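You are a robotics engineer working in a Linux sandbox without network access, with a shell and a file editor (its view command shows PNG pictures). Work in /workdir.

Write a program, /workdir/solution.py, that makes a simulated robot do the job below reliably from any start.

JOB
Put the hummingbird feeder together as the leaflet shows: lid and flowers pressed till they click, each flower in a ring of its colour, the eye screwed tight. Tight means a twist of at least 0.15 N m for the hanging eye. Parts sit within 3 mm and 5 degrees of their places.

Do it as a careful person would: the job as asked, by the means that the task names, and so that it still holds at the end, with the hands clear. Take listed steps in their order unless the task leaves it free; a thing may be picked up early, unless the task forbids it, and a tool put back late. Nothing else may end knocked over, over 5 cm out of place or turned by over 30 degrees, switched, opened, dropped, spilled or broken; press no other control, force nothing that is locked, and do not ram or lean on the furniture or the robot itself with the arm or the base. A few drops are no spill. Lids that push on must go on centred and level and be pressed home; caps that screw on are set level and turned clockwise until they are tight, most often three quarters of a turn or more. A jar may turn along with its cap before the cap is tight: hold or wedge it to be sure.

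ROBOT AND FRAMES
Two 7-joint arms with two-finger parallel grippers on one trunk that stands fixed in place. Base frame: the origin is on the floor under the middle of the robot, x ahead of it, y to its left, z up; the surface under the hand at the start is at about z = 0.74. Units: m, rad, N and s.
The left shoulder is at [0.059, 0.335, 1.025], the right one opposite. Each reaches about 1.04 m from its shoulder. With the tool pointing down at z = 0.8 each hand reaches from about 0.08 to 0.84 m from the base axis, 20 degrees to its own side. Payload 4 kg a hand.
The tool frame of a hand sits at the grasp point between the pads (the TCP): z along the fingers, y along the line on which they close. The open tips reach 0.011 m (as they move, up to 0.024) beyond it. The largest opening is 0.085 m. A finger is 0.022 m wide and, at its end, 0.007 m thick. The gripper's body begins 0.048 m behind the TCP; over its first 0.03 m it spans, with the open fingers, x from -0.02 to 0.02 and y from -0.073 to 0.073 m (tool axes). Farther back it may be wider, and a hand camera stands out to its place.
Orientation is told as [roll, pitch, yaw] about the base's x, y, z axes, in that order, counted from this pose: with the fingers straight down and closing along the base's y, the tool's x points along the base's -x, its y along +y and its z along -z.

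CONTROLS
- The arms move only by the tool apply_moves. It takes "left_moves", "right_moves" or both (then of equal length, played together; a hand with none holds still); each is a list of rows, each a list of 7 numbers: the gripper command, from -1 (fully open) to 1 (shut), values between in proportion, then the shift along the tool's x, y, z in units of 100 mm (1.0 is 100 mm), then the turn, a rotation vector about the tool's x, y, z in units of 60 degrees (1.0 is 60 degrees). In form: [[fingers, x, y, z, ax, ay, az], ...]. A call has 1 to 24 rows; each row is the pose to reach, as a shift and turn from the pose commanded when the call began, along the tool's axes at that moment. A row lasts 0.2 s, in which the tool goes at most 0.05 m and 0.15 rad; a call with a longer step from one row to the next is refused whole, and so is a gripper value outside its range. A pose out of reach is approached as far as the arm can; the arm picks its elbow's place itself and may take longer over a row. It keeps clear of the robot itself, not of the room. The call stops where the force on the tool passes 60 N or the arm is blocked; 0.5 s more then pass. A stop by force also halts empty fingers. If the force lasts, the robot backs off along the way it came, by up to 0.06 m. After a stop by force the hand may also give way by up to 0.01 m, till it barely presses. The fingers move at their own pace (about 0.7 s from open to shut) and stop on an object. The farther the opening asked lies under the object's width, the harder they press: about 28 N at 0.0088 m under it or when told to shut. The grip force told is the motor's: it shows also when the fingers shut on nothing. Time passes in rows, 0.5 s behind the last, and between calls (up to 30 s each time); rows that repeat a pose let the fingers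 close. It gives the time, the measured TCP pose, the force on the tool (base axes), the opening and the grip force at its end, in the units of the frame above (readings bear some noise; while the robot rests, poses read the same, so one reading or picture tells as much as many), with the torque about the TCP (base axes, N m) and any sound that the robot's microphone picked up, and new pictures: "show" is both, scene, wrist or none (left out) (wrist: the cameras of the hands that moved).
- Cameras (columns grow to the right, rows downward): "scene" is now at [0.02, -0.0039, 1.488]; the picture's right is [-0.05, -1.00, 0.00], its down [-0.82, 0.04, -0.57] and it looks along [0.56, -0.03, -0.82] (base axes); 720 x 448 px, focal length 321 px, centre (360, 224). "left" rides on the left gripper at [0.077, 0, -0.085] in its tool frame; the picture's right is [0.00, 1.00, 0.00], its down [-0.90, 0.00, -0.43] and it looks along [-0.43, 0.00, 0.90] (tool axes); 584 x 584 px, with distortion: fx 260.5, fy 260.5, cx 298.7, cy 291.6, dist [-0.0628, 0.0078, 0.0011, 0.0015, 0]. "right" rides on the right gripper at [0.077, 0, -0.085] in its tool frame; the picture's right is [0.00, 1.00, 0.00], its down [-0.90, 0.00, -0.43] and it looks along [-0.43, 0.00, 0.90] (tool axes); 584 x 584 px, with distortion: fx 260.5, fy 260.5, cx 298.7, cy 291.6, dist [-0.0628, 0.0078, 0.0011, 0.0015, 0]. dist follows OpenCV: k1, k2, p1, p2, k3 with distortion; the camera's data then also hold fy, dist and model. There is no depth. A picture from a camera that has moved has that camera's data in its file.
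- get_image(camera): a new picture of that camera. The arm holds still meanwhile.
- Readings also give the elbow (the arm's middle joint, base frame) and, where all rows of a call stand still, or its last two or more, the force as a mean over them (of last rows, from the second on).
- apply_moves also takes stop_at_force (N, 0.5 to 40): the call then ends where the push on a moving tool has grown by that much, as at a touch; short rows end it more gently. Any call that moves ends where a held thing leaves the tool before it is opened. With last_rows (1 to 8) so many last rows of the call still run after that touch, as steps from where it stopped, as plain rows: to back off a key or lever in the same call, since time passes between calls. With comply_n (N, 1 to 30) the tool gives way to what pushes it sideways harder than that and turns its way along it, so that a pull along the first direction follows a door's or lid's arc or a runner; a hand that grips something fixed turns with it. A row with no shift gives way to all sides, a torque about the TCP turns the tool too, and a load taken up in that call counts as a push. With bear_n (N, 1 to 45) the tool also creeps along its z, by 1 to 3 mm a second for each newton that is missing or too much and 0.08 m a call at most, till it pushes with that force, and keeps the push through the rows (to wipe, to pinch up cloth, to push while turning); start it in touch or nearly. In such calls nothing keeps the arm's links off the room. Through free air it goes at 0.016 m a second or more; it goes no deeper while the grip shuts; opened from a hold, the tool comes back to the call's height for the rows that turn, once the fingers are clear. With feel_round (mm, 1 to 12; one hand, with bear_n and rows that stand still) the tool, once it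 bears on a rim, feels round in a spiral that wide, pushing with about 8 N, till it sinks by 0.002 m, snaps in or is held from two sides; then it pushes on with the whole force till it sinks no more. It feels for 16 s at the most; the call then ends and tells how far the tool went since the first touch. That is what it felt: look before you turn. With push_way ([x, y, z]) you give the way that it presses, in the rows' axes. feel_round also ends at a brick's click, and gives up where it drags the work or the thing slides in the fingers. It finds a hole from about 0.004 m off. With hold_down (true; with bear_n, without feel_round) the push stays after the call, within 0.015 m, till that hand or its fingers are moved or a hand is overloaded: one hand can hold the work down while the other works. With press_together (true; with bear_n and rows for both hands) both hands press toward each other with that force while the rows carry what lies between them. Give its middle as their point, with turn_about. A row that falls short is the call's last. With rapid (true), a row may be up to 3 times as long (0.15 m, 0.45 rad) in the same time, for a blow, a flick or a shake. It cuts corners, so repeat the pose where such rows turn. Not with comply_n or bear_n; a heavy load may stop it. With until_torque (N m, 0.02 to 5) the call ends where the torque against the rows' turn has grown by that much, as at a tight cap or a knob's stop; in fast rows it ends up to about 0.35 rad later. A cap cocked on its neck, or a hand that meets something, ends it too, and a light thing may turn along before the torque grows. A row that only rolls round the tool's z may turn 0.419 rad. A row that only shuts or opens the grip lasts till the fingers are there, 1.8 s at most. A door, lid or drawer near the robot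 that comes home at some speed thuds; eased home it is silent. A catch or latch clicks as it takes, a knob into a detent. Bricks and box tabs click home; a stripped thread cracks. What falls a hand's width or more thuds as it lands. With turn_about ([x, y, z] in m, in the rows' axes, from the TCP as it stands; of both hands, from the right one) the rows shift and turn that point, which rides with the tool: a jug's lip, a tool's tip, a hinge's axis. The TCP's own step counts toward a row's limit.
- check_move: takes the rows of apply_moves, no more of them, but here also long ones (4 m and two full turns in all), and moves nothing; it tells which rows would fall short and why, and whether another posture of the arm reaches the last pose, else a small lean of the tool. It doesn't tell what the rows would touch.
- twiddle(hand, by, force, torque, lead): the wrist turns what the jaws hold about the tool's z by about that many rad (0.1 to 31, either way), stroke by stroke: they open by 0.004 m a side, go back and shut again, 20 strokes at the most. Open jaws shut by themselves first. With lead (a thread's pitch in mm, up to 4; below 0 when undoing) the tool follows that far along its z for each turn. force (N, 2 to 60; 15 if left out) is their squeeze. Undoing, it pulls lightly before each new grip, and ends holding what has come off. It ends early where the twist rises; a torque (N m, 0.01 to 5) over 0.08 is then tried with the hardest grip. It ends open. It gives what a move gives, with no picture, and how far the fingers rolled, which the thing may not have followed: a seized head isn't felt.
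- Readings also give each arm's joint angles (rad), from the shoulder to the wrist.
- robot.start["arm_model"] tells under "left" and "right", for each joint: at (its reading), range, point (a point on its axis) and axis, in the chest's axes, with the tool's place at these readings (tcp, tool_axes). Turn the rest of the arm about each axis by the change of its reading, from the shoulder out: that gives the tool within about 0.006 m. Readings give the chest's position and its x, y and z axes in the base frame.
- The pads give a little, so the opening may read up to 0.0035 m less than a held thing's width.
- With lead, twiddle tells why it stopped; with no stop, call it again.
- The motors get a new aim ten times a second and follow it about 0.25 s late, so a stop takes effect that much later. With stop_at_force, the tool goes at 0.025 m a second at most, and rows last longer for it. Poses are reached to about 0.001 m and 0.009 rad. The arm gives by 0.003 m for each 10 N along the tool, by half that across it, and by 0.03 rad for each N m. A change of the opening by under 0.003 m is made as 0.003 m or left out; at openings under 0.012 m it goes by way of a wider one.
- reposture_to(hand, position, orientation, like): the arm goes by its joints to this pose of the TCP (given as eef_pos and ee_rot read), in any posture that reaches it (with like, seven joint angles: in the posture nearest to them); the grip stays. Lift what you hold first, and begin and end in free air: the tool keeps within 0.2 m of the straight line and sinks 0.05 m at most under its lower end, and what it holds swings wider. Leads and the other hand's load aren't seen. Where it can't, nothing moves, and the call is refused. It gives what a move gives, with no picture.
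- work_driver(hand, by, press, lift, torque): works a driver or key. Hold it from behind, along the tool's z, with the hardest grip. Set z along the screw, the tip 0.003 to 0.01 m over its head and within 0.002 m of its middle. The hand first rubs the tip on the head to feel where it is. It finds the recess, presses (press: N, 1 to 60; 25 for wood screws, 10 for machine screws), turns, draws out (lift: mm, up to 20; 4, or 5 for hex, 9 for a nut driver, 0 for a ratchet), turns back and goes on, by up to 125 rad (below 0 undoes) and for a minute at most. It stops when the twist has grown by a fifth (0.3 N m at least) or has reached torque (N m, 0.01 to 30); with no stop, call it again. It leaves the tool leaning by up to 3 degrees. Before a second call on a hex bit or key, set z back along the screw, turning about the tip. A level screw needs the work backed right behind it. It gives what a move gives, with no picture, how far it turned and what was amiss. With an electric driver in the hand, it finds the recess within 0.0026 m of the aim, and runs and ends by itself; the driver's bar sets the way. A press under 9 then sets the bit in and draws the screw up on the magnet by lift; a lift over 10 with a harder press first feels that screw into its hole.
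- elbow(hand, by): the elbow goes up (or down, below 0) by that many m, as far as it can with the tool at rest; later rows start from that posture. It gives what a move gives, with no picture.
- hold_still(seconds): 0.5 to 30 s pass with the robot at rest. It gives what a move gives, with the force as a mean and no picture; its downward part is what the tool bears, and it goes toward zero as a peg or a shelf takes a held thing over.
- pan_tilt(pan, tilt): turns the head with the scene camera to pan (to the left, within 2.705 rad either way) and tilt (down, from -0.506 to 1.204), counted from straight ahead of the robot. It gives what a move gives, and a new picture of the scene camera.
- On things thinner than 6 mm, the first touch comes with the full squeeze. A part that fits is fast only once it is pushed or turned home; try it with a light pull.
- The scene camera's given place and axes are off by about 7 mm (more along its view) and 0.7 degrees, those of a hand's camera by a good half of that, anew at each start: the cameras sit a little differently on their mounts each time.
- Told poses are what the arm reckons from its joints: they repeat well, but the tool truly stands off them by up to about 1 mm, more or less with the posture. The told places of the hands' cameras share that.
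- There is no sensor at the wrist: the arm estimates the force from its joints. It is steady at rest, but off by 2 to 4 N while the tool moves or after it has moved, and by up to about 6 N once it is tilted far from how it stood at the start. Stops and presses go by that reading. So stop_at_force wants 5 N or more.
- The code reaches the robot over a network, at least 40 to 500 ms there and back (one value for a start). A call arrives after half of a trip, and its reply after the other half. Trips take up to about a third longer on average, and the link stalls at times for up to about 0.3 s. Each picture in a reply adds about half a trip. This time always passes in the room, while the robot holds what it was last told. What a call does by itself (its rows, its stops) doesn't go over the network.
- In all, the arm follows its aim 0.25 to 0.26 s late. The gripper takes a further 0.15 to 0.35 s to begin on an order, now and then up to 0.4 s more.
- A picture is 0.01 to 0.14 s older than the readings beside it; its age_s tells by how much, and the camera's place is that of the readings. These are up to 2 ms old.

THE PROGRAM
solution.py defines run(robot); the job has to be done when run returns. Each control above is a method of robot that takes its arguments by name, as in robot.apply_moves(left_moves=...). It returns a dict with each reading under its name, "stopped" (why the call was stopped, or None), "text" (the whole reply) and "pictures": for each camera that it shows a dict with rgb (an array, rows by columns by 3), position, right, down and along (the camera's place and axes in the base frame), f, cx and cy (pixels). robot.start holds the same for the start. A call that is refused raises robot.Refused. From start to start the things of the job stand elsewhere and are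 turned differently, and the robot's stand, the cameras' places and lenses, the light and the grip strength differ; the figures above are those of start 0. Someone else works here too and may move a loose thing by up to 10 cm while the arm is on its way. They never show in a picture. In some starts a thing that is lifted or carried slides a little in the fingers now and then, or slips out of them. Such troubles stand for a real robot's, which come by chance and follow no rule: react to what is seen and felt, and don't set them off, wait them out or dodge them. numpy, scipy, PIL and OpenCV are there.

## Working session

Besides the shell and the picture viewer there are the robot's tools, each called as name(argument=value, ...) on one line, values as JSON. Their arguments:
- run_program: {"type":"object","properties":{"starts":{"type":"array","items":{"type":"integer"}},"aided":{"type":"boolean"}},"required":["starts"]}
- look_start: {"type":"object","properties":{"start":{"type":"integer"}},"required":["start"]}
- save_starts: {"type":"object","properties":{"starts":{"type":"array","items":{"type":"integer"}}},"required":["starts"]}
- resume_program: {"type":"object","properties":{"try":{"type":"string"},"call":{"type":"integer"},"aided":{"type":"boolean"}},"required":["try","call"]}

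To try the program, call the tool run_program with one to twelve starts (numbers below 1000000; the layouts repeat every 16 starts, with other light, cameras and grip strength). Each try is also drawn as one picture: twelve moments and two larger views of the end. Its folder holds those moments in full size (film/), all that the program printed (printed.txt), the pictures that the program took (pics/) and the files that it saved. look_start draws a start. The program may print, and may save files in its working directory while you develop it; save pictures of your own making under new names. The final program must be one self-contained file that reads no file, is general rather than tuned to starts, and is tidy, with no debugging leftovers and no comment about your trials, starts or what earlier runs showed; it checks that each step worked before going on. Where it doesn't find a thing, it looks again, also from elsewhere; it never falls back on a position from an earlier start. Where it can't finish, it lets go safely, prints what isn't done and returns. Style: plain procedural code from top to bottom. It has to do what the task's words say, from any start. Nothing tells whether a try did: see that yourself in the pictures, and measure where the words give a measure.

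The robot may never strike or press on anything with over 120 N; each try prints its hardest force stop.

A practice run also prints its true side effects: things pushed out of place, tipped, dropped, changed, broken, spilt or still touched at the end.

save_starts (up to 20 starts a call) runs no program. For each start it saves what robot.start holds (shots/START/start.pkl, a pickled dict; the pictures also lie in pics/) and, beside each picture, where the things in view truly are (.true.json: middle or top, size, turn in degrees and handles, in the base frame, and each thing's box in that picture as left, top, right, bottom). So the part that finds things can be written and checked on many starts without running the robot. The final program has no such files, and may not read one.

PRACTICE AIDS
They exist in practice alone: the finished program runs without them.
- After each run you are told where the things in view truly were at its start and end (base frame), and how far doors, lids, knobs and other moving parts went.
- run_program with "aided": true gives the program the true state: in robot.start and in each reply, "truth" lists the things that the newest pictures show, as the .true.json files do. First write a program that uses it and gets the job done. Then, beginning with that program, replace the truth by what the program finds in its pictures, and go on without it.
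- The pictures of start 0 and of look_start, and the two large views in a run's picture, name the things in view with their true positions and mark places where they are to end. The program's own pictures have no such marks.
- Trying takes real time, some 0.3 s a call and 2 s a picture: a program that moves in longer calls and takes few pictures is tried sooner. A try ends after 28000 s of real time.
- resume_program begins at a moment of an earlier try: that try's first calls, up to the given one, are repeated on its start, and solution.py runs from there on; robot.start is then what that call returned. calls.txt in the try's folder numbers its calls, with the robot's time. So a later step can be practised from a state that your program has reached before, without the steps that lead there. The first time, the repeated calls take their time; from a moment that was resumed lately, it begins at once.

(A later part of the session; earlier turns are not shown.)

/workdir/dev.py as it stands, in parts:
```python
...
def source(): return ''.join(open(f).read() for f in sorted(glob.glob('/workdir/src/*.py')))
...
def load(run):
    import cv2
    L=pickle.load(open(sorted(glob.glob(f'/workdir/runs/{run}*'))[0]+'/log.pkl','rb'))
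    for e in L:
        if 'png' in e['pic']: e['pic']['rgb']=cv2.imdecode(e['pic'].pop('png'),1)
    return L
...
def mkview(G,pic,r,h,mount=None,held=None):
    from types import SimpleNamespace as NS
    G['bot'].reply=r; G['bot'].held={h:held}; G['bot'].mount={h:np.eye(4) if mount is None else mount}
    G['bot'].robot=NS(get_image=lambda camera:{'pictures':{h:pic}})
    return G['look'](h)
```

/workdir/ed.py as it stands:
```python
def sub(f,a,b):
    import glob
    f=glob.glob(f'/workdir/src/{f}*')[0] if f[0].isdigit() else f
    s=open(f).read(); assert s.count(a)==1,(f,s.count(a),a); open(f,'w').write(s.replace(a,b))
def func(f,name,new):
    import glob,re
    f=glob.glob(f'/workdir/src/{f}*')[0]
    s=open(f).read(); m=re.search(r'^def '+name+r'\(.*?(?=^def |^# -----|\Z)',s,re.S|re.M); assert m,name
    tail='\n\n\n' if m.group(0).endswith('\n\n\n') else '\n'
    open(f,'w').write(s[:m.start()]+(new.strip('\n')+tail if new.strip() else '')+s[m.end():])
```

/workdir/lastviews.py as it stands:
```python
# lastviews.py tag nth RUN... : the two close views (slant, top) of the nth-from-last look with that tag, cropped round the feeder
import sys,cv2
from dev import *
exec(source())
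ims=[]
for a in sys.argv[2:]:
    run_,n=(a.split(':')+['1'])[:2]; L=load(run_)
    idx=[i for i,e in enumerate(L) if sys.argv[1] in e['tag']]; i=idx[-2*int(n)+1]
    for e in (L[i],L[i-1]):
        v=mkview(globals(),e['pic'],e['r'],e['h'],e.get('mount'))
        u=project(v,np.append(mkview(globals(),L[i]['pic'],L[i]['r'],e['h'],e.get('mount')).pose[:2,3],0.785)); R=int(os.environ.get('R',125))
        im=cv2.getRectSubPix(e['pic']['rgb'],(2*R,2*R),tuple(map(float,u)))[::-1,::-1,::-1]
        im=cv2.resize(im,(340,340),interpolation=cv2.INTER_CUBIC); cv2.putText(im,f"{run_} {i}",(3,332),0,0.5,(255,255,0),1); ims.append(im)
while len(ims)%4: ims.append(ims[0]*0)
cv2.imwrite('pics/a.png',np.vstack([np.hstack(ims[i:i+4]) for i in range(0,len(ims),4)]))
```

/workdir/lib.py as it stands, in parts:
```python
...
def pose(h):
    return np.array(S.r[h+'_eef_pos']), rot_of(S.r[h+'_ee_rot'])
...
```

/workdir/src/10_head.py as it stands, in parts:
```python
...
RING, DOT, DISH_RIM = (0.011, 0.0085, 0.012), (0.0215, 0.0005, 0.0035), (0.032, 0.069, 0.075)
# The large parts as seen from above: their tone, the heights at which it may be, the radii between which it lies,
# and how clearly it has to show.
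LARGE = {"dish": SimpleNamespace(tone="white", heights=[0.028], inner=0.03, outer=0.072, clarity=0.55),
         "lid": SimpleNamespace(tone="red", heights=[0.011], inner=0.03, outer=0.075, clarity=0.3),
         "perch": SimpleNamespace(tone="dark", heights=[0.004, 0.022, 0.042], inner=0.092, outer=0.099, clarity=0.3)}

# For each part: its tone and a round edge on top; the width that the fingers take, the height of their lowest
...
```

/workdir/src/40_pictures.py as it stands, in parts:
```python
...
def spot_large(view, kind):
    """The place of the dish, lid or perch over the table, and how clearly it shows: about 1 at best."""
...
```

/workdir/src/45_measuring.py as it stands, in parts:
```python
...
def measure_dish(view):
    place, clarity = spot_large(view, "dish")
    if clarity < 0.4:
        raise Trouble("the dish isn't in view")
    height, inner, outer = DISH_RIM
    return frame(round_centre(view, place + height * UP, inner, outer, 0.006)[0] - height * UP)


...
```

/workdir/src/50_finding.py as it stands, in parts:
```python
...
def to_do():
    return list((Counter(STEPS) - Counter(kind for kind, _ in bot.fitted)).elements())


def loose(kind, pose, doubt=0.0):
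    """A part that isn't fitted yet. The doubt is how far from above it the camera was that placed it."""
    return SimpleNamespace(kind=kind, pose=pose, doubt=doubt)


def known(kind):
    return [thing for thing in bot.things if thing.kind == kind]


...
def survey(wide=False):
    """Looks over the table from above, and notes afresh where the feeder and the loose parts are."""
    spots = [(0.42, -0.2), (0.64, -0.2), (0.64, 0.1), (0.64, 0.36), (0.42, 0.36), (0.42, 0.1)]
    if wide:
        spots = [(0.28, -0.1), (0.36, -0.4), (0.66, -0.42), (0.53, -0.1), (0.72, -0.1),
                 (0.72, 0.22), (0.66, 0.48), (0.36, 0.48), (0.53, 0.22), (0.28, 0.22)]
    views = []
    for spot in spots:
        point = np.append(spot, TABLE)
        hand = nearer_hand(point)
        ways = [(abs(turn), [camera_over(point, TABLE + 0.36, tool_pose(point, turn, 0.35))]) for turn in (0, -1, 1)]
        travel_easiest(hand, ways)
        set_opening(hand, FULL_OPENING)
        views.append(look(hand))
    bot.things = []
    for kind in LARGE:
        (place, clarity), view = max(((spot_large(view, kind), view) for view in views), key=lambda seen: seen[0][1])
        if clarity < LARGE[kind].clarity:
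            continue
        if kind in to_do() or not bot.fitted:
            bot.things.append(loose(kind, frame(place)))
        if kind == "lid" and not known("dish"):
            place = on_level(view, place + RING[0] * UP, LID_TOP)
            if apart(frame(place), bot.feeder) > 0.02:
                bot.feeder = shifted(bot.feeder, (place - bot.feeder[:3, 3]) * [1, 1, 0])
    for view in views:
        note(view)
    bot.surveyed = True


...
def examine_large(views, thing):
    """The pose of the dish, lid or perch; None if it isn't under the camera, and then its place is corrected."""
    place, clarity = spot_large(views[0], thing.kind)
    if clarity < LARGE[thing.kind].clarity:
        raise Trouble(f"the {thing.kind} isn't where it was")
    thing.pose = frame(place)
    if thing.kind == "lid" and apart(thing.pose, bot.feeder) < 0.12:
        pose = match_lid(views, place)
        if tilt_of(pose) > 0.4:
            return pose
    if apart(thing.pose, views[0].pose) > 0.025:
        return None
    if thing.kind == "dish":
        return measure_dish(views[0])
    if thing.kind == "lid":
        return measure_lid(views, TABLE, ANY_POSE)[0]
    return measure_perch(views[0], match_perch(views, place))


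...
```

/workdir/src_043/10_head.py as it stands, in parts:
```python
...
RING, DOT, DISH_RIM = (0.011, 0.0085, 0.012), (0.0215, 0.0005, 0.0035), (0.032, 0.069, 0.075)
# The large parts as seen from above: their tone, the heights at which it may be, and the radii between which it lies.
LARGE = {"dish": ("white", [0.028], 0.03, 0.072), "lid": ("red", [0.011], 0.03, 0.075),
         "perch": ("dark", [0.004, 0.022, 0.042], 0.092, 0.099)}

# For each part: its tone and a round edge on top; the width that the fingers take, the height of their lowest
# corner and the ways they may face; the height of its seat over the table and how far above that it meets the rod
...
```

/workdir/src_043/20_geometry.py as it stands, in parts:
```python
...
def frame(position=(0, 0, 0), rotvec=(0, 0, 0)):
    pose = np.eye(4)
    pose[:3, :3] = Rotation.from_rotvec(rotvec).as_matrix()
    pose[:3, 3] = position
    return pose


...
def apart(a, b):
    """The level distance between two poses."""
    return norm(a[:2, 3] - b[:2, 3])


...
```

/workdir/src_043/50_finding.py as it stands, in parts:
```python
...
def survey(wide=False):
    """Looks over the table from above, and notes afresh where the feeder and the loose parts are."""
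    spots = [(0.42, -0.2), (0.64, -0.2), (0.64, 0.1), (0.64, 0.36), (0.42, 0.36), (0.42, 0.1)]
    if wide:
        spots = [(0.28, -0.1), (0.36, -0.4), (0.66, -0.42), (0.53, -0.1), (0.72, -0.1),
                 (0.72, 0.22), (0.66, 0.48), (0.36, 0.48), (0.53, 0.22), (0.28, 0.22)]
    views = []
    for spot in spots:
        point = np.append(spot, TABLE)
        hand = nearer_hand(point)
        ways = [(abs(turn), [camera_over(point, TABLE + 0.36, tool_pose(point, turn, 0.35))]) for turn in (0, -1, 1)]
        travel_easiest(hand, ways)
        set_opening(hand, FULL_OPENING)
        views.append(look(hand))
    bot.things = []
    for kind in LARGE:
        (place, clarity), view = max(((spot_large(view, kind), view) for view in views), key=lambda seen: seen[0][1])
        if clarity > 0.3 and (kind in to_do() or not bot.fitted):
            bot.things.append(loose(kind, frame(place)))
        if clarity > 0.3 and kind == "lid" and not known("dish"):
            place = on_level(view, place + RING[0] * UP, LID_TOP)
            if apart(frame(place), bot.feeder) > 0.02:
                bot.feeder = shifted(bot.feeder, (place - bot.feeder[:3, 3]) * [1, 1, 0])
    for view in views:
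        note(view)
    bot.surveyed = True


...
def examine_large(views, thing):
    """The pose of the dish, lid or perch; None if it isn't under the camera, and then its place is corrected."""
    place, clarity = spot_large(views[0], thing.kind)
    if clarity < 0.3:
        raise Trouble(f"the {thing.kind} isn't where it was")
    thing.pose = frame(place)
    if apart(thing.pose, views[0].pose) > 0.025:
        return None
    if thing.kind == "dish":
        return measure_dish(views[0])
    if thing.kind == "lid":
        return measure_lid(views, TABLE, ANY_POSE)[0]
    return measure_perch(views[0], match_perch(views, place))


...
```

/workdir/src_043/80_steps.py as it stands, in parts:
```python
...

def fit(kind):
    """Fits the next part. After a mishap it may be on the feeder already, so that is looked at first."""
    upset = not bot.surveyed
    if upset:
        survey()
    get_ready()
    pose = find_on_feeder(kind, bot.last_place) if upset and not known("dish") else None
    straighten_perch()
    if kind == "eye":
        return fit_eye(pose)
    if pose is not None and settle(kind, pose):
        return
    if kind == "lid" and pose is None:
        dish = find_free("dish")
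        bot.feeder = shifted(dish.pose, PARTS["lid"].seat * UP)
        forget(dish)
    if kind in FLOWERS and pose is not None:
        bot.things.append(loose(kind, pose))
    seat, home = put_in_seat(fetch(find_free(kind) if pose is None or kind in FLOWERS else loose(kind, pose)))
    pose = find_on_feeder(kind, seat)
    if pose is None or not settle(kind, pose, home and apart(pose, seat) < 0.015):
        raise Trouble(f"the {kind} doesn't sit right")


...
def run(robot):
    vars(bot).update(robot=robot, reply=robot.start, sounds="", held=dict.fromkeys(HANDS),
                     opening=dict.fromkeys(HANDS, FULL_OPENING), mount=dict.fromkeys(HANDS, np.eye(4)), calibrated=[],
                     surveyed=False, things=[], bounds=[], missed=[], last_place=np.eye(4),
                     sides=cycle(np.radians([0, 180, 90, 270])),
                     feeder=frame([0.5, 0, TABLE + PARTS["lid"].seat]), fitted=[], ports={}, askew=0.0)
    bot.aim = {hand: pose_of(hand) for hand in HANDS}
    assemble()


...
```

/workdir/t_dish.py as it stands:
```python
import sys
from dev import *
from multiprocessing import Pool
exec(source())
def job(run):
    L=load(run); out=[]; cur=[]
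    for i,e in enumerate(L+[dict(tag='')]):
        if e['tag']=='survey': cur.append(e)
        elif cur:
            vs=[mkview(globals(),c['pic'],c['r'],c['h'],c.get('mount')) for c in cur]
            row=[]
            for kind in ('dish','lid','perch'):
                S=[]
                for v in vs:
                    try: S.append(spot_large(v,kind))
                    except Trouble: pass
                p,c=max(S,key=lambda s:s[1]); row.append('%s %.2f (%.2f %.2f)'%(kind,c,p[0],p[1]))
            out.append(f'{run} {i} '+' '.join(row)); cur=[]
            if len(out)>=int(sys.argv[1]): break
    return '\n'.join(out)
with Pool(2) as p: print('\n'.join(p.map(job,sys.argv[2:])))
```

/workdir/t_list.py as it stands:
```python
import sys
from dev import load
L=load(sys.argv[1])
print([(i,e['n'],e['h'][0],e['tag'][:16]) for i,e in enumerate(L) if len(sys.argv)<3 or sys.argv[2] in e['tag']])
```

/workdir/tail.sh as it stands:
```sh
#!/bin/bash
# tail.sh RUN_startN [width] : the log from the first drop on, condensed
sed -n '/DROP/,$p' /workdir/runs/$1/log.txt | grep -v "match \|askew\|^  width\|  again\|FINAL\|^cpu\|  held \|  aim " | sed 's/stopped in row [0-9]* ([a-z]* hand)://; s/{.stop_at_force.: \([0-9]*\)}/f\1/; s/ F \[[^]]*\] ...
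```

run_program(starts=[2,6,3,9,12,15])

```text
start 2: the program ran to its end; ended at 743 s after 329 calls; force stops 0; side effects: none; picture: runs/044_start2/film.png
truly, at the start (base frame, m): feeder dish middle [0.488, -0.02, 0.8], turned -107.0 degrees; perch ring middle [0.367, -0.265, 0.746], turned 99.0 degrees; spacer tube middle [0.642, -0.112, 0.757], turned -8.0 degrees; ant moat middle [0.641, -0.214, 0.752], turned -129.0 degrees; red feeder lid middle [0.546, 0.243, 0.752], turned -26.0 degrees; yellow feeder flower middle [0.684, 0.299, 0.752], turned 151.0 degrees; white feeder flower middle [0.588, 0.103, 0.752], turned -91.0 degrees; yellow feeder flower middle [0.733, 0.063, 0.752], turned -79.0 degrees; white feeder flower middle [0.702, 0.383, 0.752], turned 63.0 degrees; yellow feeder flower middle [0.61, 0.0, 0.752], turned 71.0 degrees; white feeder flower middle [0.67, 0.056, 0.752], turned 147.0 degrees; hanging eye middle [0.76, -0.274, 0.749], turned 128.0 degrees; flower rack middle [0.71, 0.17, 0.748], turned -90.0 degrees
truly, at the end (base frame, m): feeder dish middle [0.488, -0.02, 0.8], turned -108.0 degrees; perch ring middle [0.367, -0.265, 0.746], turned 99.0 degrees; spacer tube middle [0.642, -0.112, 0.757], turned -8.0 degrees; ant moat middle [0.641, -0.214, 0.752], turned -129.0 degrees; red feeder lid middle [0.437, -0.103, 0.761], turned -141.0 degrees; yellow feeder flower middle [0.684, 0.299, 0.752], turned 151.0 degrees; white feeder flower middle [0.588, 0.103, 0.752], turned -91.0 degrees; yellow feeder flower middle [0.733, 0.063, 0.752], turned -79.0 degrees; white feeder flower middle [0.702, 0.383, 0.752], turned 63.0 degrees; yellow feeder flower middle [0.61, 0.0, 0.752], turned 71.0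 degrees; white feeder flower middle [0.67, 0.056, 0.752], turned 147.0 degrees; hanging eye middle [0.76, -0.274, 0.749], turned 128.0 degrees; lamp crown middle [0.5, -0.525, 0.776], turned -90.0 degrees
8 troubles; Not done: lid, yellow flower, yellow flower, yellow flower, white flower, white flower, white flower, perch, spacer, moat, eye.

start 6: the program ran to its end; ended at 3228 s after 1464 calls; force stops 0; side effects: none; picture: runs/044_start6/film.png
truly, at the start (base frame, m): feeder dish middle [0.466, 0.143, 0.8], turned -137.0 degrees; perch ring middle [0.513, -0.079, 0.746], turned -92.0 degrees; spacer tube middle [0.732, 0.066, 0.757], turned 161.0 degrees; ant moat middle [0.751, -0.203, 0.752], turned -64.0 degrees; red feeder lid middle [0.509, 0.418, 0.752], turned -138.0 degrees; yellow feeder flower middle [0.604, 0.56, 0.752], turned -179.0 degrees; white feeder flower middle [0.685, 0.202, 0.752], turned 156.0 degrees; yellow feeder flower middle [0.772, 0.184, 0.752], turned -93.0 degrees; white feeder flower middle [0.787, 0.139, 0.752], turned -82.0 degrees; yellow feeder flower middle [0.757, 0.01, 0.752], turned 141.0 degrees; white feeder flower middle [0.724, 0.147, 0.752], turned -132.0 degrees; hanging eye middle [0.625, 0.131, 0.749], turned -45.0 degrees; flower rack middle [0.71, 0.37, 0.748], turned -90.0 degrees; lamp crown middle [0.5, -0.325, 0.776], turned -90.0 degrees; thumb nut middle [0.6, -0.3, 0.747], turned -90.0 degrees; leaflet middle [0.929, 0.16, 0.873], turned -90.0 degrees
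truly, at the end (base frame, m): feeder dish middle [0.452, 0.208, 0.8], turned -138.0 degrees; perch ring middle [0.452, 0.207, 0.782], turned 165.0 degrees; spacer tube middle [0.44, 0.172, 0.784], turned 168.0 degrees; ant moat middle [0.751, -0.203, 0.752], turned -64.0 degrees; red feeder lid middle [0.452, 0.208, 0.778], turned 164.0 degrees; yellow feeder flower middle [0.404, 0.222, 0.777], turned 174.0 degrees; white feeder flower middle [0.416, 0.173, 0.777], turned -145.0 degrees; yellow feeder flower middle [0.488, 0.243, 0.777], turned 177.0 degrees; white feeder flower middle [0.5, 0.194, 0.777], turned -119.0 degrees; yellow feeder flower middle [0.464, 0.16, 0.777], turned -131.0 degrees; white feeder flower middle [0.44, 0.256, 0.777], turned 122.0 degrees; hanging eye middle [0.625, 0.131, 0.749], turned -45.0 degrees; lamp tank middle [0.55, -0.52, 0.831], turned -90.0 degrees; lamp crown middle [0.5, -0.325, 0.776], turned -90.0 degrees; clear globe middle [0.505, -0.69, 0.795], turned -90.0 degrees
13 troubles; Not done: spacer, moat, eye.

start 3: the program ran to its end; ended at 663 s after 285 calls; force stops 0; side effects: none; picture: runs/044_start3/film.png
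truly, at the start (base frame, m): feeder dish middle [0.508, 0.119, 0.8], turned -80.0 degrees; perch ring middle [0.463, -0.171, 0.746], turned 65.0 degrees; spacer tube middle [0.68, 0.153, 0.757], turned 29.0 degrees; ant moat middle [0.671, -0.199, 0.752], turned 154.0 degrees; red feeder lid middle [0.408, 0.312, 0.752], turned -16.0 degrees; yellow feeder flower middle [0.682, 0.008, 0.752], turned -43.0 degrees; white feeder flower middle [0.796, 0.271, 0.752], turned -105.0 degrees; yellow feeder flower middle [0.627, 0.281, 0.752], turned -79.0 degrees; white feeder flower middle [0.707, 0.105, 0.752], turned -168.0 degrees; yellow feeder flower middle [0.627, 0.137, 0.752], turned 81.0 degrees; white feeder flower middle [0.636, 0.088, 0.752], turned -150.0 degrees; hanging eye middle [0.73, -0.283, 0.749], turned 154.0 degrees; flower rack middle [0.71, 0.27, 0.748], turned -90.0 degrees
truly, at the end (base frame, m): feeder dish middle [0.509, 0.118, 0.8], turned -80.0 degrees; perch ring middle [0.463, -0.171, 0.746], turned 65.0 degrees; spacer tube middle [0.68, 0.153, 0.757], turned 29.0 degrees; ant moat middle [0.671, -0.199, 0.752], turned 154.0 degrees; red feeder lid middle [0.463, 0.138, 0.808], turned -52.0 degrees; yellow feeder flower middle [0.682, 0.008, 0.752], turned -43.0 degrees; white feeder flower middle [0.796, 0.271, 0.752], turned -105.0 degrees; yellow feeder flower middle [0.627, 0.281, 0.752], turned -79.0 degrees; white feeder flower middle [0.707, 0.105, 0.752], turned -168.0 degrees; yellow feeder flower middle [0.627, 0.137, 0.752], turned 81.0 degrees; white feeder flower middle [0.636, 0.088, 0.752], turned -150.0 degrees; hanging eye middle [0.73, -0.283, 0.749], turned 154.0 degrees; lamp crown middle [0.5, -0.425, 0.776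], turned -90.0 degrees; lamp tank middle [0.55, -0.62, 0.831], turned -90.0 degrees
8 troubles; Not done: lid, yellow flower, yellow flower, yellow flower, white flower, white flower, white flower, perch, spacer, moat, eye.

start 9: the program ran to its end; ended at 682 s after 291 calls; force stops 0; side effects: none; picture: runs/044_start9/film.png
truly, at the start (base frame, m): feeder dish middle [0.591, -0.061, 0.8], turned 12.0 degrees; perch ring middle [0.505, -0.298, 0.746], turned -61.0 degrees; spacer tube middle [0.671, -0.202, 0.757], turned -151.0 degrees; ant moat middle [0.766, -0.002, 0.752], turned 168.0 degrees; red feeder lid middle [0.417, 0.259, 0.752], turned -92.0 degrees; yellow feeder flower middle [0.465, -0.063, 0.752], turned -86.0 degrees; white feeder flower middle [0.591, 0.147, 0.752], turned 13.0 degrees; yellow feeder flower middle [0.782, -0.156, 0.752], turned 6.0 degrees; white feeder flower middle [0.631, 0.327, 0.752], turned 46.0 degrees; yellow feeder flower middle [0.526, 0.118, 0.752], turned -162.0 degrees; white feeder flower middle [0.759, 0.302, 0.752], turned -84.0 degrees; hanging eye middle [0.762, -0.322, 0.749], turned 106.0 degrees; flower rack middle [0.71, 0.17, 0.748], turned -90.0 degrees; thumb nut middle [0.6, -0.5, 0.747], turned -90.0 degrees; lamp crown middle [0.5, -0.525, 0.776], turned -90.0 degrees
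truly, at the end (base frame, m): feeder dish middle [0.67, -0.106, 0.8], turned 8.0 degrees; perch ring middle [0.505, -0.298, 0.746], turned -61.0 degrees; spacer tube middle [0.671, -0.202, 0.757], turned -151.0 degrees; ant moat middle [0.766, -0.002, 0.752], turned 168.0 degrees; red feeder lid middle [0.62, -0.112, 0.809], turned -163.0 degrees; yellow feeder flower middle [0.465, -0.063, 0.752], turned -86.0 degrees; white feeder flower middle [0.591, 0.147, 0.752], turned 13.0 degrees; yellow feeder flower middle [0.782, -0.156, 0.752], turned 6.0 degrees; white feeder flower middle [0.631, 0.327, 0.752], turned 46.0 degrees; yellow feeder flower middle [0.526, 0.118, 0.752], turned -162.0 degrees; white feeder flower middle [0.759, 0.302, 0.752], turned -84.0 degrees; hanging eye middle [0.762, -0.322, 0.749], turned 106.0 degrees; lamp crown middle [0.5, -0.525, 0.776], turned -90.0 degrees
8 troubles; Not done: lid, yellow flower, yellow flower, yellow flower, white flower, white flower, white flower, perch, spacer, moat, eye.

start 12: the program ran to its end; ended at 2823 s after 1224 calls; force stops 0; side effects: none; picture: runs/044_start12/film.png
truly, at the start (base frame, m): feeder dish middle [0.53, 0.009, 0.8], turned 153.0 degrees; perch ring middle [0.44, -0.233, 0.746], turned -169.0 degrees; spacer tube middle [0.642, -0.228, 0.757], turned -126.0 degrees; ant moat middle [0.74, -0.328, 0.752], turned 0.0 degrees; red feeder lid middle [0.536, 0.263, 0.752], turned -147.0 degrees; yellow feeder flower middle [0.769, -0.08, 0.752], turned -89.0 degrees; white feeder flower middle [0.546, 0.421, 0.752], turned -9.0 degrees; yellow feeder flower middle [0.757, 0.368, 0.752], turned -161.0 degrees; white feeder flower middle [0.684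, -0.002, 0.752], turned 169.0 degrees; yellow feeder flower middle [0.716, -0.064, 0.752], turned 99.0 degrees; white feeder flower middle [0.782, 0.003, 0.752], turned -120.0 degrees; hanging eye middle [0.657, -0.32, 0.749], turned 107.0 degrees; flower rack middle [0.71, 0.22, 0.748], turned -90.0 degrees; lamp crown middle [0.5, -0.475, 0.776], turned -90.0 degrees
truly, at the end (base frame, m): perch ring middle [0.538, 0.01, 0.784], turned -51.0 degrees; ant moat middle [0.537, 0.009, 0.838], turned 22.0 degrees; red feeder lid middle [0.538, 0.009, 0.779], turned 69.0 degrees; yellow feeder flower middle [0.569, -0.029, 0.778], turned -145.0 degrees; white feeder flower middle [0.587, 0.017, 0.778], turned 119.0 degrees; yellow feeder flower middle [0.555, 0.056, 0.778], turned -67.0 degrees; white feeder flower middle [0.52, -0.037, 0.778], turned -90.0 degrees; yellow feeder flower middle [0.488, 0.001, 0.778], turned 109.0 degrees; white feeder flower middle [0.506, 0.048, 0.778], turned -141.0 degrees; hanging eye middle [0.538, 0.01, 0.874], turned 103.0 degrees; lamp crown middle [0.5, -0.475, 0.776], turned -90.0 degrees
13 troubles; The feeder is complete.

start 15: the program ran to its end; ended at 2029 s after 1014 calls; force stops 0; side effects: none; picture: runs/044_start15/film.png
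truly, at the start (base frame, m): feeder dish middle [0.431, 0.113, 0.8], turned -175.0 degrees; perch ring middle [0.513, -0.174, 0.746], turned 138.0 degrees; spacer tube middle [0.674, 0.087, 0.757], turned -165.0 degrees; ant moat middle [0.733, -0.068, 0.752], turned 84.0 degrees; red feeder lid middle [0.51, 0.353, 0.752], turned -171.0 degrees; yellow feeder flower middle [0.625, 0.21, 0.752], turned 136.0 degrees; white feeder flower middle [0.748, 0.079, 0.752], turned 63.0 degrees; yellow feeder flower middle [0.574, 0.089, 0.752], turned 62.0 degrees; white feeder flower middle [0.728, 0.131, 0.752], turned 72.0 degrees; yellow feeder flower middle [0.595, 0.023, 0.752], turned -1.0 degrees; white feeder flower middle [0.801, -0.037, 0.752], turned -81.0 degrees; hanging eye middle [0.699, -0.146, 0.749], turned -71.0 degrees; flower rack middle [0.71, 0.27, 0.748], turned -90.0 degrees; lamp crown middle [0.5, -0.425, 0.776], turned -90.0 degrees; thumb nut middle [0.6, -0.4, 0.747], turned -90.0 degrees; thumb nut middle [0.6, -0.47, 0.747], turned -90.0 degrees
truly, at the end (base frame, m): feeder dish middle [0.435, 0.116, 0.8], turned -176.0 degrees; perch ring middle [0.435, 0.116, 0.782], turned 45.0 degrees; ant moat middle [0.435, 0.117, 0.837], turned 54.0 degrees; red feeder lid middle [0.435, 0.116, 0.778], turned 165.0 degrees; yellow feeder flower middle [0.387, 0.129, 0.777], turned 122.0 degrees; white feeder flower middle [0.422, 0.165, 0.777], turned -42.0 degrees; yellow feeder flower middle [0.47, 0.152, 0.777], turned -73.0 degrees; white feeder flower middle [0.4, 0.081, 0.777], turned 115.0 degrees; yellow feeder flower middle [0.448, 0.068, 0.777], turned 118.0 degrees; white feeder flower middle [0.483, 0.103, 0.777], turned 54.0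 degrees; hanging eye middle [0.435, 0.116, 0.873], turned 138.0 degrees; lamp crown middle [0.5, -0.425, 0.776], turned -90.0 degrees; lamp tank middle [0.55, -0.62, 0.831], turned -90.0 degrees
6 troubles; The feeder is complete.
```

```bash
cd /workdir; for s in 2 3 9; do echo "-- $s"; ./tail.sh 044_start$s 150 | grep -v survey | head -12; done; echo -- 12; ./tail.sh 044_start12 140 | grep -v "survey\|on feeder\|in place\|^==\|lower above\|  pick\|examine True" | head -60
```

```text
-- 2
  DROP ('lid', 'over', 0.01926325659457364, 0.19153771758303684) [ 0.4678 -0.037   0.9203]
Trouble: the lid slipped out of the left hand.
== #87 t=181 lid
  examine True dish at [ 0.487 -0.021  0.8  ] tilt 0 turn 0
Trouble: the lid isn't in view.
== #122 t=262 lid
  examine True dish at [ 0.487 -0.021  0.8  ] tilt 0 turn 0
Trouble: the lid isn't in view.
== #156 t=341 lid
  examine True dish at [ 0.487 -0.021  0.8  ] tilt 0 turn 0
Trouble: the lid isn't in view.
== #190 t=419 lid
-- 3
  DROP ('lid', 'over', 0.06922840882122724, -1.1803572906743545) [0.435  0.1382 0.9196]
Trouble: the lid slipped out of the left hand.
== #85 t=187 lid
Trouble: the dish isn't where it was.
== #114 t=258 lid
Trouble: the dish isn't where it was.
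== #142 t=324 lid
Trouble: the dish isn't where it was.
== #170 t=391 lid
Trouble: the dish isn't where it was.
== #198 t=457 lid
Trouble: the dish isn't where it was.
-- 9
  DROP ('lid', 'over', 0.061802341804243155, 0.10407340083366567) [ 0.5981 -0.1115  0.9189]
Trouble: the lid slipped out of the left hand.
== #91 t=204 lid
Trouble: the dish isn't where it was.
== #120 t=273 lid
Trouble: the dish isn't where it was.
== #148 t=340 lid
Trouble: the dish isn't where it was.
== #176 t=407 lid
Trouble: the dish isn't where it was.
== #204 t=473 lid
Trouble: the dish isn't where it was.
-- 12
  DROP ('lid', 'over', 0.0589214903992447, 0.08727927876342134) [ 0.4799 -0.0383  0.9209]
Trouble: the lid slipped out of the left hand.
  DROP ('lid', 'rod', 0.7430349206574577) [0.5206 0.0074 0.8285]
Trouble: the lid slipped out of the left hand.
Trouble: the dish isn't where it was.
Trouble: the dish isn't where it was.
Trouble: the dish isn't where it was.
    #268 658.3 apply l p [0.5322, 0.0093, 0.8177] w 0.0207 0.0 f7  FORCE {'heard': 'snap'}
  press True
  mount right [ 3.3 -0.4 13.1] [-0.7  3.3  4.2]
    #330 786.1 apply r p [0.4739, -0.0005, 0.8064] w 0.0259 43.7 f7  FORCE 
    #331 787.6 apply r p [0.4738, -0.0005, 0.8063] w 0.0259 43.8 f7  FORCE 
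    #332 789.3 apply r p [0.4735, -0.0011, 0.8052] w 0.0259 43.9 f18  FORCE {'heard': 'snap'}
    #333 790.9 apply r p [0.4742, -0.0004, 0.8052] w 0.0259 44.0 f18  FORCE 
    #364 862.4 apply r p [0.7597, -0.0782, 0.8103] w 0.0 35.5   the held thing left the tool 
Trouble: the yellow flower slipped out of the right hand.
    #429 1001.5 apply r p [0.5708, -0.0255, 0.8151] w 0.0263 43.6 f7  FORCE 
    #430 1003.0 apply r p [0.571, -0.0259, 0.8152] w 0.0263 43.6 f7  FORCE 
    #431 1008.8 apply r p [0.5662, -0.0261, 0.8053] w 0.0263 43.8 {'bear_n': 8, 'feel_round': 4}  it sank and bears again, or is held from t
    #432 1010.1 apply r p [0.5659, -0.0264, 0.8053] w 0.0263 44.1 f7  FORCE 
    #433 1011.9 apply r p [0.566, -0.0265, 0.8047] w 0.0259 43.7 f18  FORCE 
    #434 1013.8 apply r p [0.5666, -0.026, 0.8023] w 0.0255 43.8 {'stop_at_force': 28.8}  {'heard': 'snap'}
Trouble: the left hand didn't get the yellow flower.
    #517 1211.8 elbow l p [0.55, 0.1042, 0.9929] w 0.0092 44.4   {'left hand out of reach, approached as far as the arm can': 'row 1'}
     CARRY FAILED right False [ 0.5504 -0.0386  1.0029] [ 0.5063 -0.0602  0.92  ] b-178 l-15 b70 l0 [-0.407, 0.997, -0.611, 1.689, -1.208, 1
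      REFUSED reposture_to it found no way there; nothing moved {'position': [0.51, -0.06, 1.0], 'like': [0.31, 0.58, -0.43, 1.26, 0.24, 1.3
     CARRY FAILED right False [ 0.5504 -0.0386  1.0029] [ 0.5063 -0.0602  0.92  ] b-178 l-15 b70 l0 [-0.407, 0.997, -0.611, 1.689, -1.208, 1
      REFUSED reposture_to it found no way there; nothing moved {'position': [0.51, -0.06, 1.0], 'like': [0.31, 0.58, -0.43, 1.26, 0.24, 1.3
     CARRY FAILED right False [ 0.5504 -0.0386  1.0029] [ 0.5063 -0.0602  0.92  ] b-178 l-15 b70 l0 [-0.407, 0.997, -0.611, 1.689, -1.208, 1
      REFUSED reposture_to it found no way there; nothing moved {'position': [0.51, -0.06, 1.0], 'like': [0.31, 0.58, -0.43, 1.26, 0.24, 1.3
     CARRY FAILED right False [ 0.5504 -0.0386  1.0029] [ 0.5063 -0.0602  0.92  ] b-178 l-15 b70 l0 [-0.407, 0.997, -0.611, 1.689, -1.208, 1
      REFUSED reposture_to it found no way there; nothing moved {'position': [0.51, -0.06, 1.0], 'like': [0.31, 0.58, -0.43, 1.26, 0.24, 1.3
     CARRY FAILED right False [ 0.5504 -0.0386  1.0029] [ 0.42 -0.2   1.  ] b-178 l-15 b0 l0 [-0.407, 0.997, -0.611, 1.689, -1.208, 1.115, -
    #543 1276.1 apply r p [0.55, 0.0612, 0.8048] w 0.0259 44.1 f7  FORCE 
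    #544 1278.1 apply r p [0.5508, 0.062, 0.8035] w 0.0259 44.0 f18  FORCE {'heard': 'snap'}
    #545 1279.9 apply r p [0.5509, 0.0621, 0.8035] w 0.0259 43.6 f18  FORCE 
    #590 1380.1 apply r p [0.5174, -0.0422, 0.8071] w 0.0259 43.9 f7  FORCE 
    #591 1381.5 apply r p [0.5176, -0.0425, 0.807] w 0.0259 43.8 f7  FORCE 
    #592 1383.3 apply r p [0.518, -0.0429, 0.8059] w 0.0259 43.6 f18  FORCE {'heard': 'snap'}
    #593 1384.8 apply r p [0.5176, -0.0424, 0.8059] w 0.0259 44.1 f18  FORCE 
    #628 1453.0 apply l p [0.4964, 0.0569, 0.8083] w 0.0255 43.6 f7  FORCE 
    #629 1454.5 apply l p [0.4964, 0.0569, 0.8083] w 0.0255 44.0 f7  FORCE 
    #630 1456.3 apply l p [0.4951, 0.0574, 0.8071] w 0.0255 44.2 f18  FORCE {'heard': 'snap'}
    #631 1457.9 apply l p [0.4963, 0.0571, 0.8071] w 0.0255 44.1 f18  FORCE 
    #661 1514.2 apply l p [0.5627, 0.3111, 0.9207] w 0.0 35.3   the held thing left the tool {'heard': 'thud'}
Trouble: the white flower slipped out of the left hand.
Trouble: the white flower lay awkwardly.
    #712 1649.3 apply l p [0.3985, -0.0369, 0.776] w 0.0159 43.6 f6  FORCE 
    #713 1650.7 apply l p [0.3986, -0.0369, 0.776] w 0.0159 44.5 f6  FORCE 
    #775 1804.0 elbow l p [0.5764, 0.1225, 0.9203] w 0.0255 43.9   {'left hand out of reach, approached as far as the arm can': 'row 1'}
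    #783 1818.6 apply l p [0.5927, 0.0322, 0.8074] w 0.0255 43.9 f7  FORCE 
    #784 1820.1 apply l p [0.5929, 0.0323, 0.8072] w 0.0255 44.1 f7  FORCE 
    #785 1822.0 apply l p [0.5928, 0.0325, 0.8071] w 0.0255 43.7 f18  FORCE 
    #786 1823.8 apply l p [0.5936, 0.0322, 0.8053] w 0.0255 43.5 {'stop_at_force': 28.8}  {'heard': 'snap'}
  DROP ('perch', 'rod', 0.684541350874353) [0.5274 0.0093 0.8298]
Trouble: the perch slipped out of the left hand.
    #868 2020.2 apply l p [0.5372, 0.016, 0.8168] w 0.0311 0.0 f7  FORCE 
  press True
  DROP ('spacer', 'over', 0.04711973768725815, -0.07751583426297759) [0.4811 0.0253 0.9187]
    #896 2075.3 apply r p [0.481, 0.0251, 0.9189] w 0.0248 0.0   {'heard': 'thud'}
```

```bash
cd /workdir && grep survey runs/044_start12/log.txt | head -6 | cut -c1-90; cat > t_dish2.py <<'E'
import sys
from dev import *
exec(source())
for run_ in sys.argv[1:]:
    L=load(run_); idx=[i for i,e in enumerate(L) if e['tag']=='examine dish']
    for i in idx[1::2][:5]:
        v=mkview(globals(),L[i]['pic'],L[i]['r'],L[i]['h'],L[i].get('mount'))
        p,c=spot_large(v,'dish'); 
        try: m=measure_dish(v)[:2,3]
        except Trouble: m=None
        print(run_,i,'%.2f'%c,p[:2],m,v.pose[:2,3])
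E
python3 t_dish2.py 044_start3 044_start9 044_start12; python3 t_dish.py 6 044_start3 044_start9 044_start12 | cut -c1-80;  python3 lastviews.py examine 044_start2 044_start3 044_start9; python3 t_lid.py 044_start2 | head -3;  python3 lastviews.py examine 044_start2 044_start3 044_start9 044_start6
```

```text
  survey  [('dish', 0.53, 0.01), ('lid', 0.54, 0.27), ('perch', 0.44, -0.22), ('yellow', 0
  survey  [('dish', 0.53, 0.01), ('lid', 0.48, -0.06), ('perch', 0.44, -0.23), ('spacer', 
  survey  [('dish', 0.34, 0.69), ('lid', 0.54, 0.0), ('perch', 0.44, -0.23), ('yellow', 0.
  survey  [('dish', 0.34, 0.69), ('lid', 0.54, 0.0), ('perch', 0.44, -0.23), ('spacer', 0.
  survey  [('dish', 0.34, 0.69), ('lid', 0.54, -0.0), ('perch', 0.44, -0.23), ('spacer', 0
  survey  [('lid', 0.54, 0.0), ('perch', 0.44, -0.23), ('spacer', 0.65, -0.23), ('spacer',
044_start3 15 0.72 [0.5077 0.1178] [0.5063 0.1187] [0.5017 0.1278]
044_start3 28 0.42 [0.5102 0.1165] [0.507  0.1185] [0.5022 0.1205]
044_start3 36 0.42 [0.5093 0.1176] [0.5071 0.1184] [0.5013 0.1216]
044_start3 44 0.41 [0.5107 0.1172] [0.5071 0.1184] [0.5027 0.1212]
044_start3 52 0.41 [0.5116 0.1165] [0.5075 0.1185] [0.5016 0.1205]
044_start9 15 0.97 [ 0.6725 -0.1065] [ 0.669  -0.1059] [ 0.5905 -0.0585]
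044_start9 17 1.00 [ 0.6673 -0.1056] [ 0.6687 -0.1054] [ 0.6733 -0.1056]
044_start9 30 0.52 [ 0.6739 -0.1065] [ 0.6689 -0.1056] [ 0.6719 -0.1065]
044_start9 38 0.52 [ 0.6731 -0.1049] [ 0.6686 -0.1055] [ 0.6711 -0.1069]
044_start9 46 0.52 [ 0.6722 -0.105 ] [ 0.6687 -0.1059] [ 0.6722 -0.105 ]
044_start12 15 1.00 [0.5276 0.0091] [0.528  0.0089] [0.5276 0.0151]
044_start12 28 0.68 [0.5315 0.0119] [0.5297 0.0105] [0.5275 0.0159]
044_start12 41 0.36 [0.2309 0.4767] None [0.3369 0.6887]
044_start12 49 0.37 [0.2314 0.4771] None [0.3334 0.6911]
044_start12 57 0.35 [0.2315 0.4778] None [0.3375 0.6918]
044_start3 6 dish 0.79 (0.51 0.13) lid 0.89 (0.41 0.31) perch 0.73 (0.46 -0.17)
044_start3 27 dish 0.76 (0.51 0.12) lid 0.60 (0.50 0.15) perch 0.74 (0.46 -0.17)
044_start3 35 dish 0.78 (0.50 0.12) lid 0.60 (0.50 0.15) perch 0.74 (0.46 -0.17)
044_start3 43 dish 0.80 (0.51 0.12) lid 0.59 (0.50 0.15) perch 0.70 (0.46 -0.17)
044_start3 51 dish 0.81 (0.51 0.12) lid 0.60 (0.50 0.15) perch 0.74 (0.46 -0.17)
044_start3 59 dish 0.76 (0.51 0.12) lid 0.59 (0.50 0.15) perch 0.70 (0.46 -0.17)
044_start9 6 dish 0.97 (0.59 -0.06) lid 0.86 (0.41 0.26) perch 0.66 (0.50 -0.29)
044_start9 29 dish 0.55 (0.67 -0.11) lid 0.52 (0.64 -0.11) perch 0.66 (0.50 -0.2
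044_start9 37 dish 0.56 (0.67 -0.11) lid 0.53 (0.63 -0.11) perch 0.71 (0.50 -0.2
044_start9 45 dish 0.55 (0.67 -0.11) lid 0.53 (0.64 -0.11) perch 0.68 (0.50 -0.3
044_start9 53 dish 0.55 (0.67 -0.11) lid 0.53 (0.63 -0.11) perch 0.67 (0.50 -0.2
044_start9 61 dish 0.56 (0.67 -0.11) lid 0.53 (0.63 -0.11) perch 0.70 (0.50 -0.2
044_start12 6 dish 1.00 (0.53 0.01) lid 0.90 (0.54 0.27) perch 0.76 (0.44 -0.22)
044_start12 27 dish 0.86 (0.53 0.01) lid 0.64 (0.48 -0.06) perch 0.86 (0.44 -0.2
044_start12 40 dish 0.55 (0.34 0.69) lid 0.76 (0.54 0.00) perch 0.85 (0.44 -0.23
044_start12 48 dish 0.55 (0.34 0.69) lid 0.77 (0.54 0.00) perch 0.85 (0.44 -0.23
044_start12 56 dish 0.56 (0.34 0.69) lid 0.77 (0.54 -0.00) perch 0.89 (0.44 -0.2
044_start12 64 dish 0.55 (0.34 0.69) lid 0.78 (0.54 0.00) perch 0.85 (0.44 -0.23
044_start2 30 c 0.57 [ 0.4349 -0.1069  0.7755] tilt 16.8 dir -115 low 0.7420 score 0.952 0.4s
044_start2 40 c 0.60 [ 0.4348 -0.1069  0.7746] tilt 16.4 dir -117 low 0.7417 score 0.946 0.4s
044_start2 50 c 0.62 [ 0.4347 -0.1071  0.7745] tilt 16.2 dir -118 low 0.7418 score 0.951 0.4s
```

View /workdir/pics/a.png

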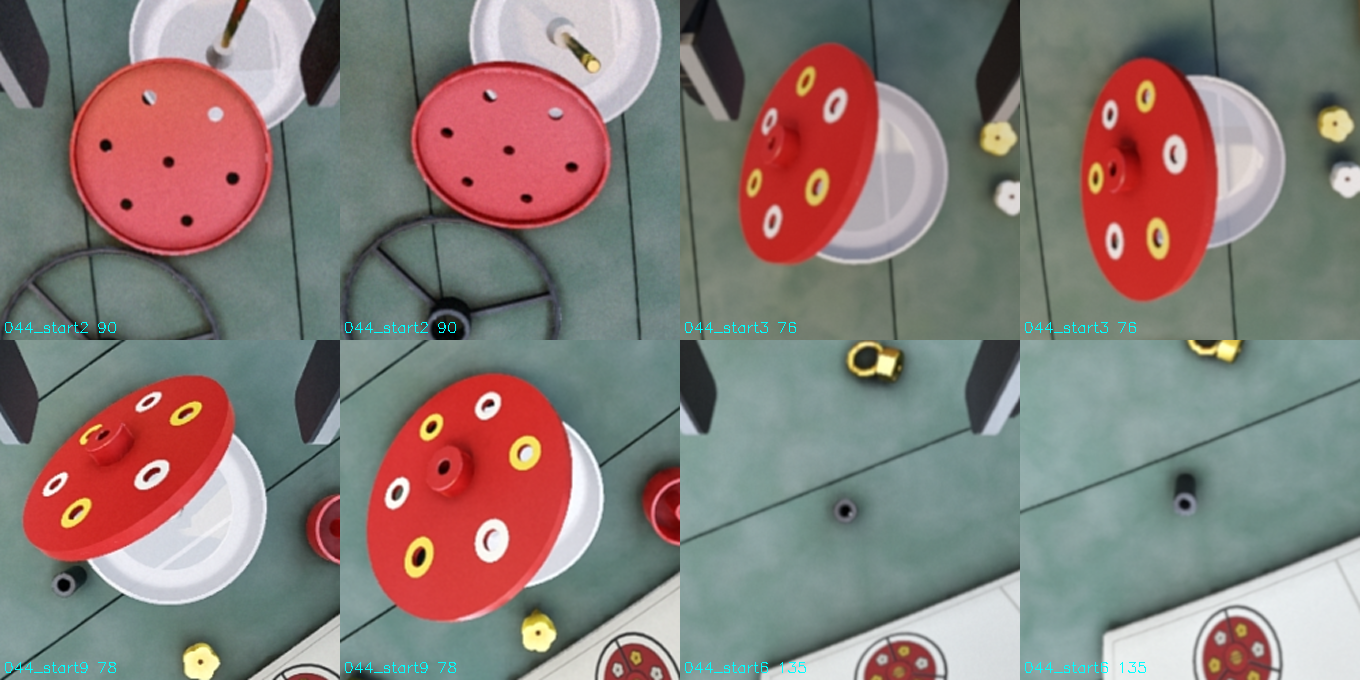

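```bash
cd /workdir && python3 - <<'E'
from ed import *
sub('10','''# The large parts as seen from above: their tone, the heights at which it may be, the radii between which it lies,
# and how clearly it has to show.
LARGE = {"dish": SimpleNamespace(tone="white", heights=[0.028], inner=0.03, outer=0.072, clarity=0.55),
         "lid": SimpleNamespace(tone="red", heights=[0.011], inner=0.03, outer=0.075, clarity=0.3),
         "perch": SimpleNamespace(tone="dark", heights=[0.004, 0.022, 0.042], inner=0.092, outer=0.099, clarity=0.3)}
''','''# The large parts as seen from above: their tone, the heights at which it may be, and the radii between which it lies.
LARGE = {"dish": SimpleNamespace(tone="white", heights=[0.028], inner=0.03, outer=0.072),
         "lid": SimpleNamespace(tone="red", heights=[0.011], inner=0.03, outer=0.075),
         "perch": SimpleNamespace(tone="dark", heights=[0.004, 0.022, 0.042], inner=0.092, outer=0.099)}
''')
sub('50','''        if clarity < LARGE[kind].clarity:
            continue
        if kind in to_do() or not bot.fitted:
            bot.things.append(loose(kind, frame(place)))
        if kind == "lid" and not known("dish"):
''','''        if clarity > 0.3 and (kind in to_do() or not bot.fitted):
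            bot.things.append(loose(kind, frame(place)))
        elif clarity > 0.3 and kind == "lid":
''')
sub('50','if clarity < LARGE[thing.kind].clarity:','if clarity < 0.3:')
sub('80','''def fit(kind):''','''def lid_covers_dish():
    """Whether the lid is fitted, or shows in the place of the dish."""
    there = [thing.kind for thing in bot.things if apart(thing.pose, bot.feeder) < 0.04]
    return bool(bot.fitted) or "lid" in there and "dish" not in there


def fit(kind):''')
sub('80','if upset and not known("dish") else None','if upset and lid_covers_dish() else None')
sub('80','feeder=frame([0.5, 0, TABLE + PARTS["lid"].seat]), fitted','feeder=np.eye(4), fitted')
E
./tail.sh 044_start12 140 | grep -v "survey\|on feeder\|in place\|^==\|lower above\|  pick\|examine True\|FORCE\|CARRY\|REFUSED" | tail -16; echo; ./tail.sh 044_start15 140 | grep "DROP\|Trouble\|press"; echo; ./tail.sh 044_start6 140 | grep "DROP\|Trouble\|press\|SHIFT\|spacer" | grep -v survey | head -40; python3 t_list.py 044_start6 "confirm spacer"; python3 lastviews.py "confirm spacer" 044_start6:1 044_start6:4 044_start6:7 044_start6:6
```

```text
Trouble: the perch slipped out of the left hand.
  press True
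  DROP ('spacer', 'over', 0.04711973768725815, -0.07751583426297759) [0.4811 0.0253 0.9187]
    #896 2075.3 apply r p [0.481, 0.0251, 0.9189] w 0.0248 0.0   {'heard': 'thud'}
Trouble: the spacer slipped out of the right hand.
  DROP ('spacer', 'rod', 0.4660968741617746) [0.5249 0.0138 0.8686]
Trouble: the spacer slipped out of the left hand.
  press True
  DROP ('moat', 'rod', 0.8488558539291325) [0.5298 0.0177 0.8893]
Trouble: the moat slipped out of the right hand.
  press True
    #1128 2619.8 apply l p [0.5364, 0.0095, 0.906] w 0.0056 42.6 {'bear_n': 8, 'feel_round': 4}  {'the left tool went since the first touch'
    #1130 2622.8 apply l p [0.5366, 0.0097, 0.9059] w 0.0056 42.9 {'until_torque': 0.35}  the torque grew by the amount asked 
    #1198 2776.9 apply l p [0.5369, 0.01, 0.9002] w 0.0059 42.8 {'until_torque': 0.35}  the torque grew by the amount asked 
  strokes 11 STOP 0.00 0.10 0.15 0.22 0.13 0.08 0.05 0.02 0.04 |0.13 |0.03 |0.25 |-0.04 |-0.07 |0.11 |-0.08 |0.15 |0.01 |0.01 STOP -0.15 0.3
The feeder is complete.

  DROP ('lid', 'over', 0.058140043920715895, 0.6259414626392887) [0.4307 0.18   0.9196]
Trouble: the lid slipped out of the left hand.
  DROP ('lid', 'rod', 0.22313725349469393) [0.4366 0.1213 0.8772]
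Trouble: the lid slipped out of the left hand.
  press True
Trouble: the white flower slipped out of the left hand.
  DROP ('perch', 'rod', 0.17154597220310108) [0.4354 0.1208 0.8721]
Trouble: the perch slipped out of the left hand.
  press True
  DROP ('spacer', 'over', 0.07963883740643936, 0.5282785240183148) [0.4142 0.1987 0.9197]
Trouble: the spacer slipped out of the left hand.
  DROP ('spacer', 'rod', 0.8990686565341227) [0.4357 0.1012 0.8394]
  press True
  DROP ('moat', 'rod', 0.38063389796819436) [0.4306 0.113  0.8798]
Trouble: the moat slipped out of the right hand.
  press True

  DROP ('lid', 'over', 0.061348531427718206, -0.9750303235513681) [0.3996 0.1164 0.9209]
Trouble: the lid slipped out of the left hand.
  DROP ('lid', 'rod', 0.565364554785227) [0.4633 0.1367 0.8451]
Trouble: the lid slipped out of the left hand.
  press True
Trouble: the white flower slipped out of the left hand.
  DROP ('perch', 'rod', 0.6424287066591378) [0.4774 0.1555 0.833 ]
Trouble: the perch slipped out of the left hand.
  press True
== #666 t=1378 spacer
  examine True spacer at [0.733 0.066 0.758] tilt 0 turn 0
  DROP ('spacer', 'over', 0.024677025801831794, 0.25141920981013577) [0.4551 0.1191 0.9196]
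Trouble: the spacer slipped out of the left hand.
== #695 t=1427 spacer
  SHIFT 40
Trouble: no spacer is to be seen.
== #807 t=1686 spacer
  SHIFT 224
Trouble: no spacer is to be seen.
== #925 t=1953 spacer
  SHIFT 130
Trouble: no spacer is to be seen.
== #1037 t=2213 spacer
  SHIFT 363
Trouble: no spacer is to be seen.
== #1141 t=2462 spacer
  SHIFT 58
Trouble: no spacer is to be seen.
== #1245 t=2714 spacer
  SHIFT 231
Trouble: no spacer is to be seen.
== #1355 t=2969 spacer
  SHIFT 152
Trouble: no spacer is to be seen.
Not done: spacer, moat, eye.
[(145, 722, 'l', 'confirm spacer'), (146, 724, 'l', 'confirm spacer'), (147, 728, 'l', 'confirm spacer'), (148, 730, 'l', 'confirm spacer'), (173, 834, 'l', 'confirm spacer'), (174, 836, 'l', 'confirm spacer'), (175, 840, 'l', 'confirm spacer'), (176, 842, 'l', 'confirm spacer'), (203, 952, 'l', 'confirm spacer'), (204, 954, 'l', 'confirm spacer'), (205, 958, 'l', 'confirm spacer'), (206, 960, 'l', 'confirm spacer'), (231, 1064, 'l', 'confirm spacer'), (232, 1066, 'l', 'confirm spacer'), (257, 1168, 'l', 'confirm spacer'), (258, 1170, 'l', 'confirm spacer'), (283, 1272, 'l', 'confirm spacer'), (284, 1274, 'l', 'confirm spacer'), (311, 1382, 'l', 'confirm spacer'), (312, 1384, 'l', 'confirm spacer')]
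```

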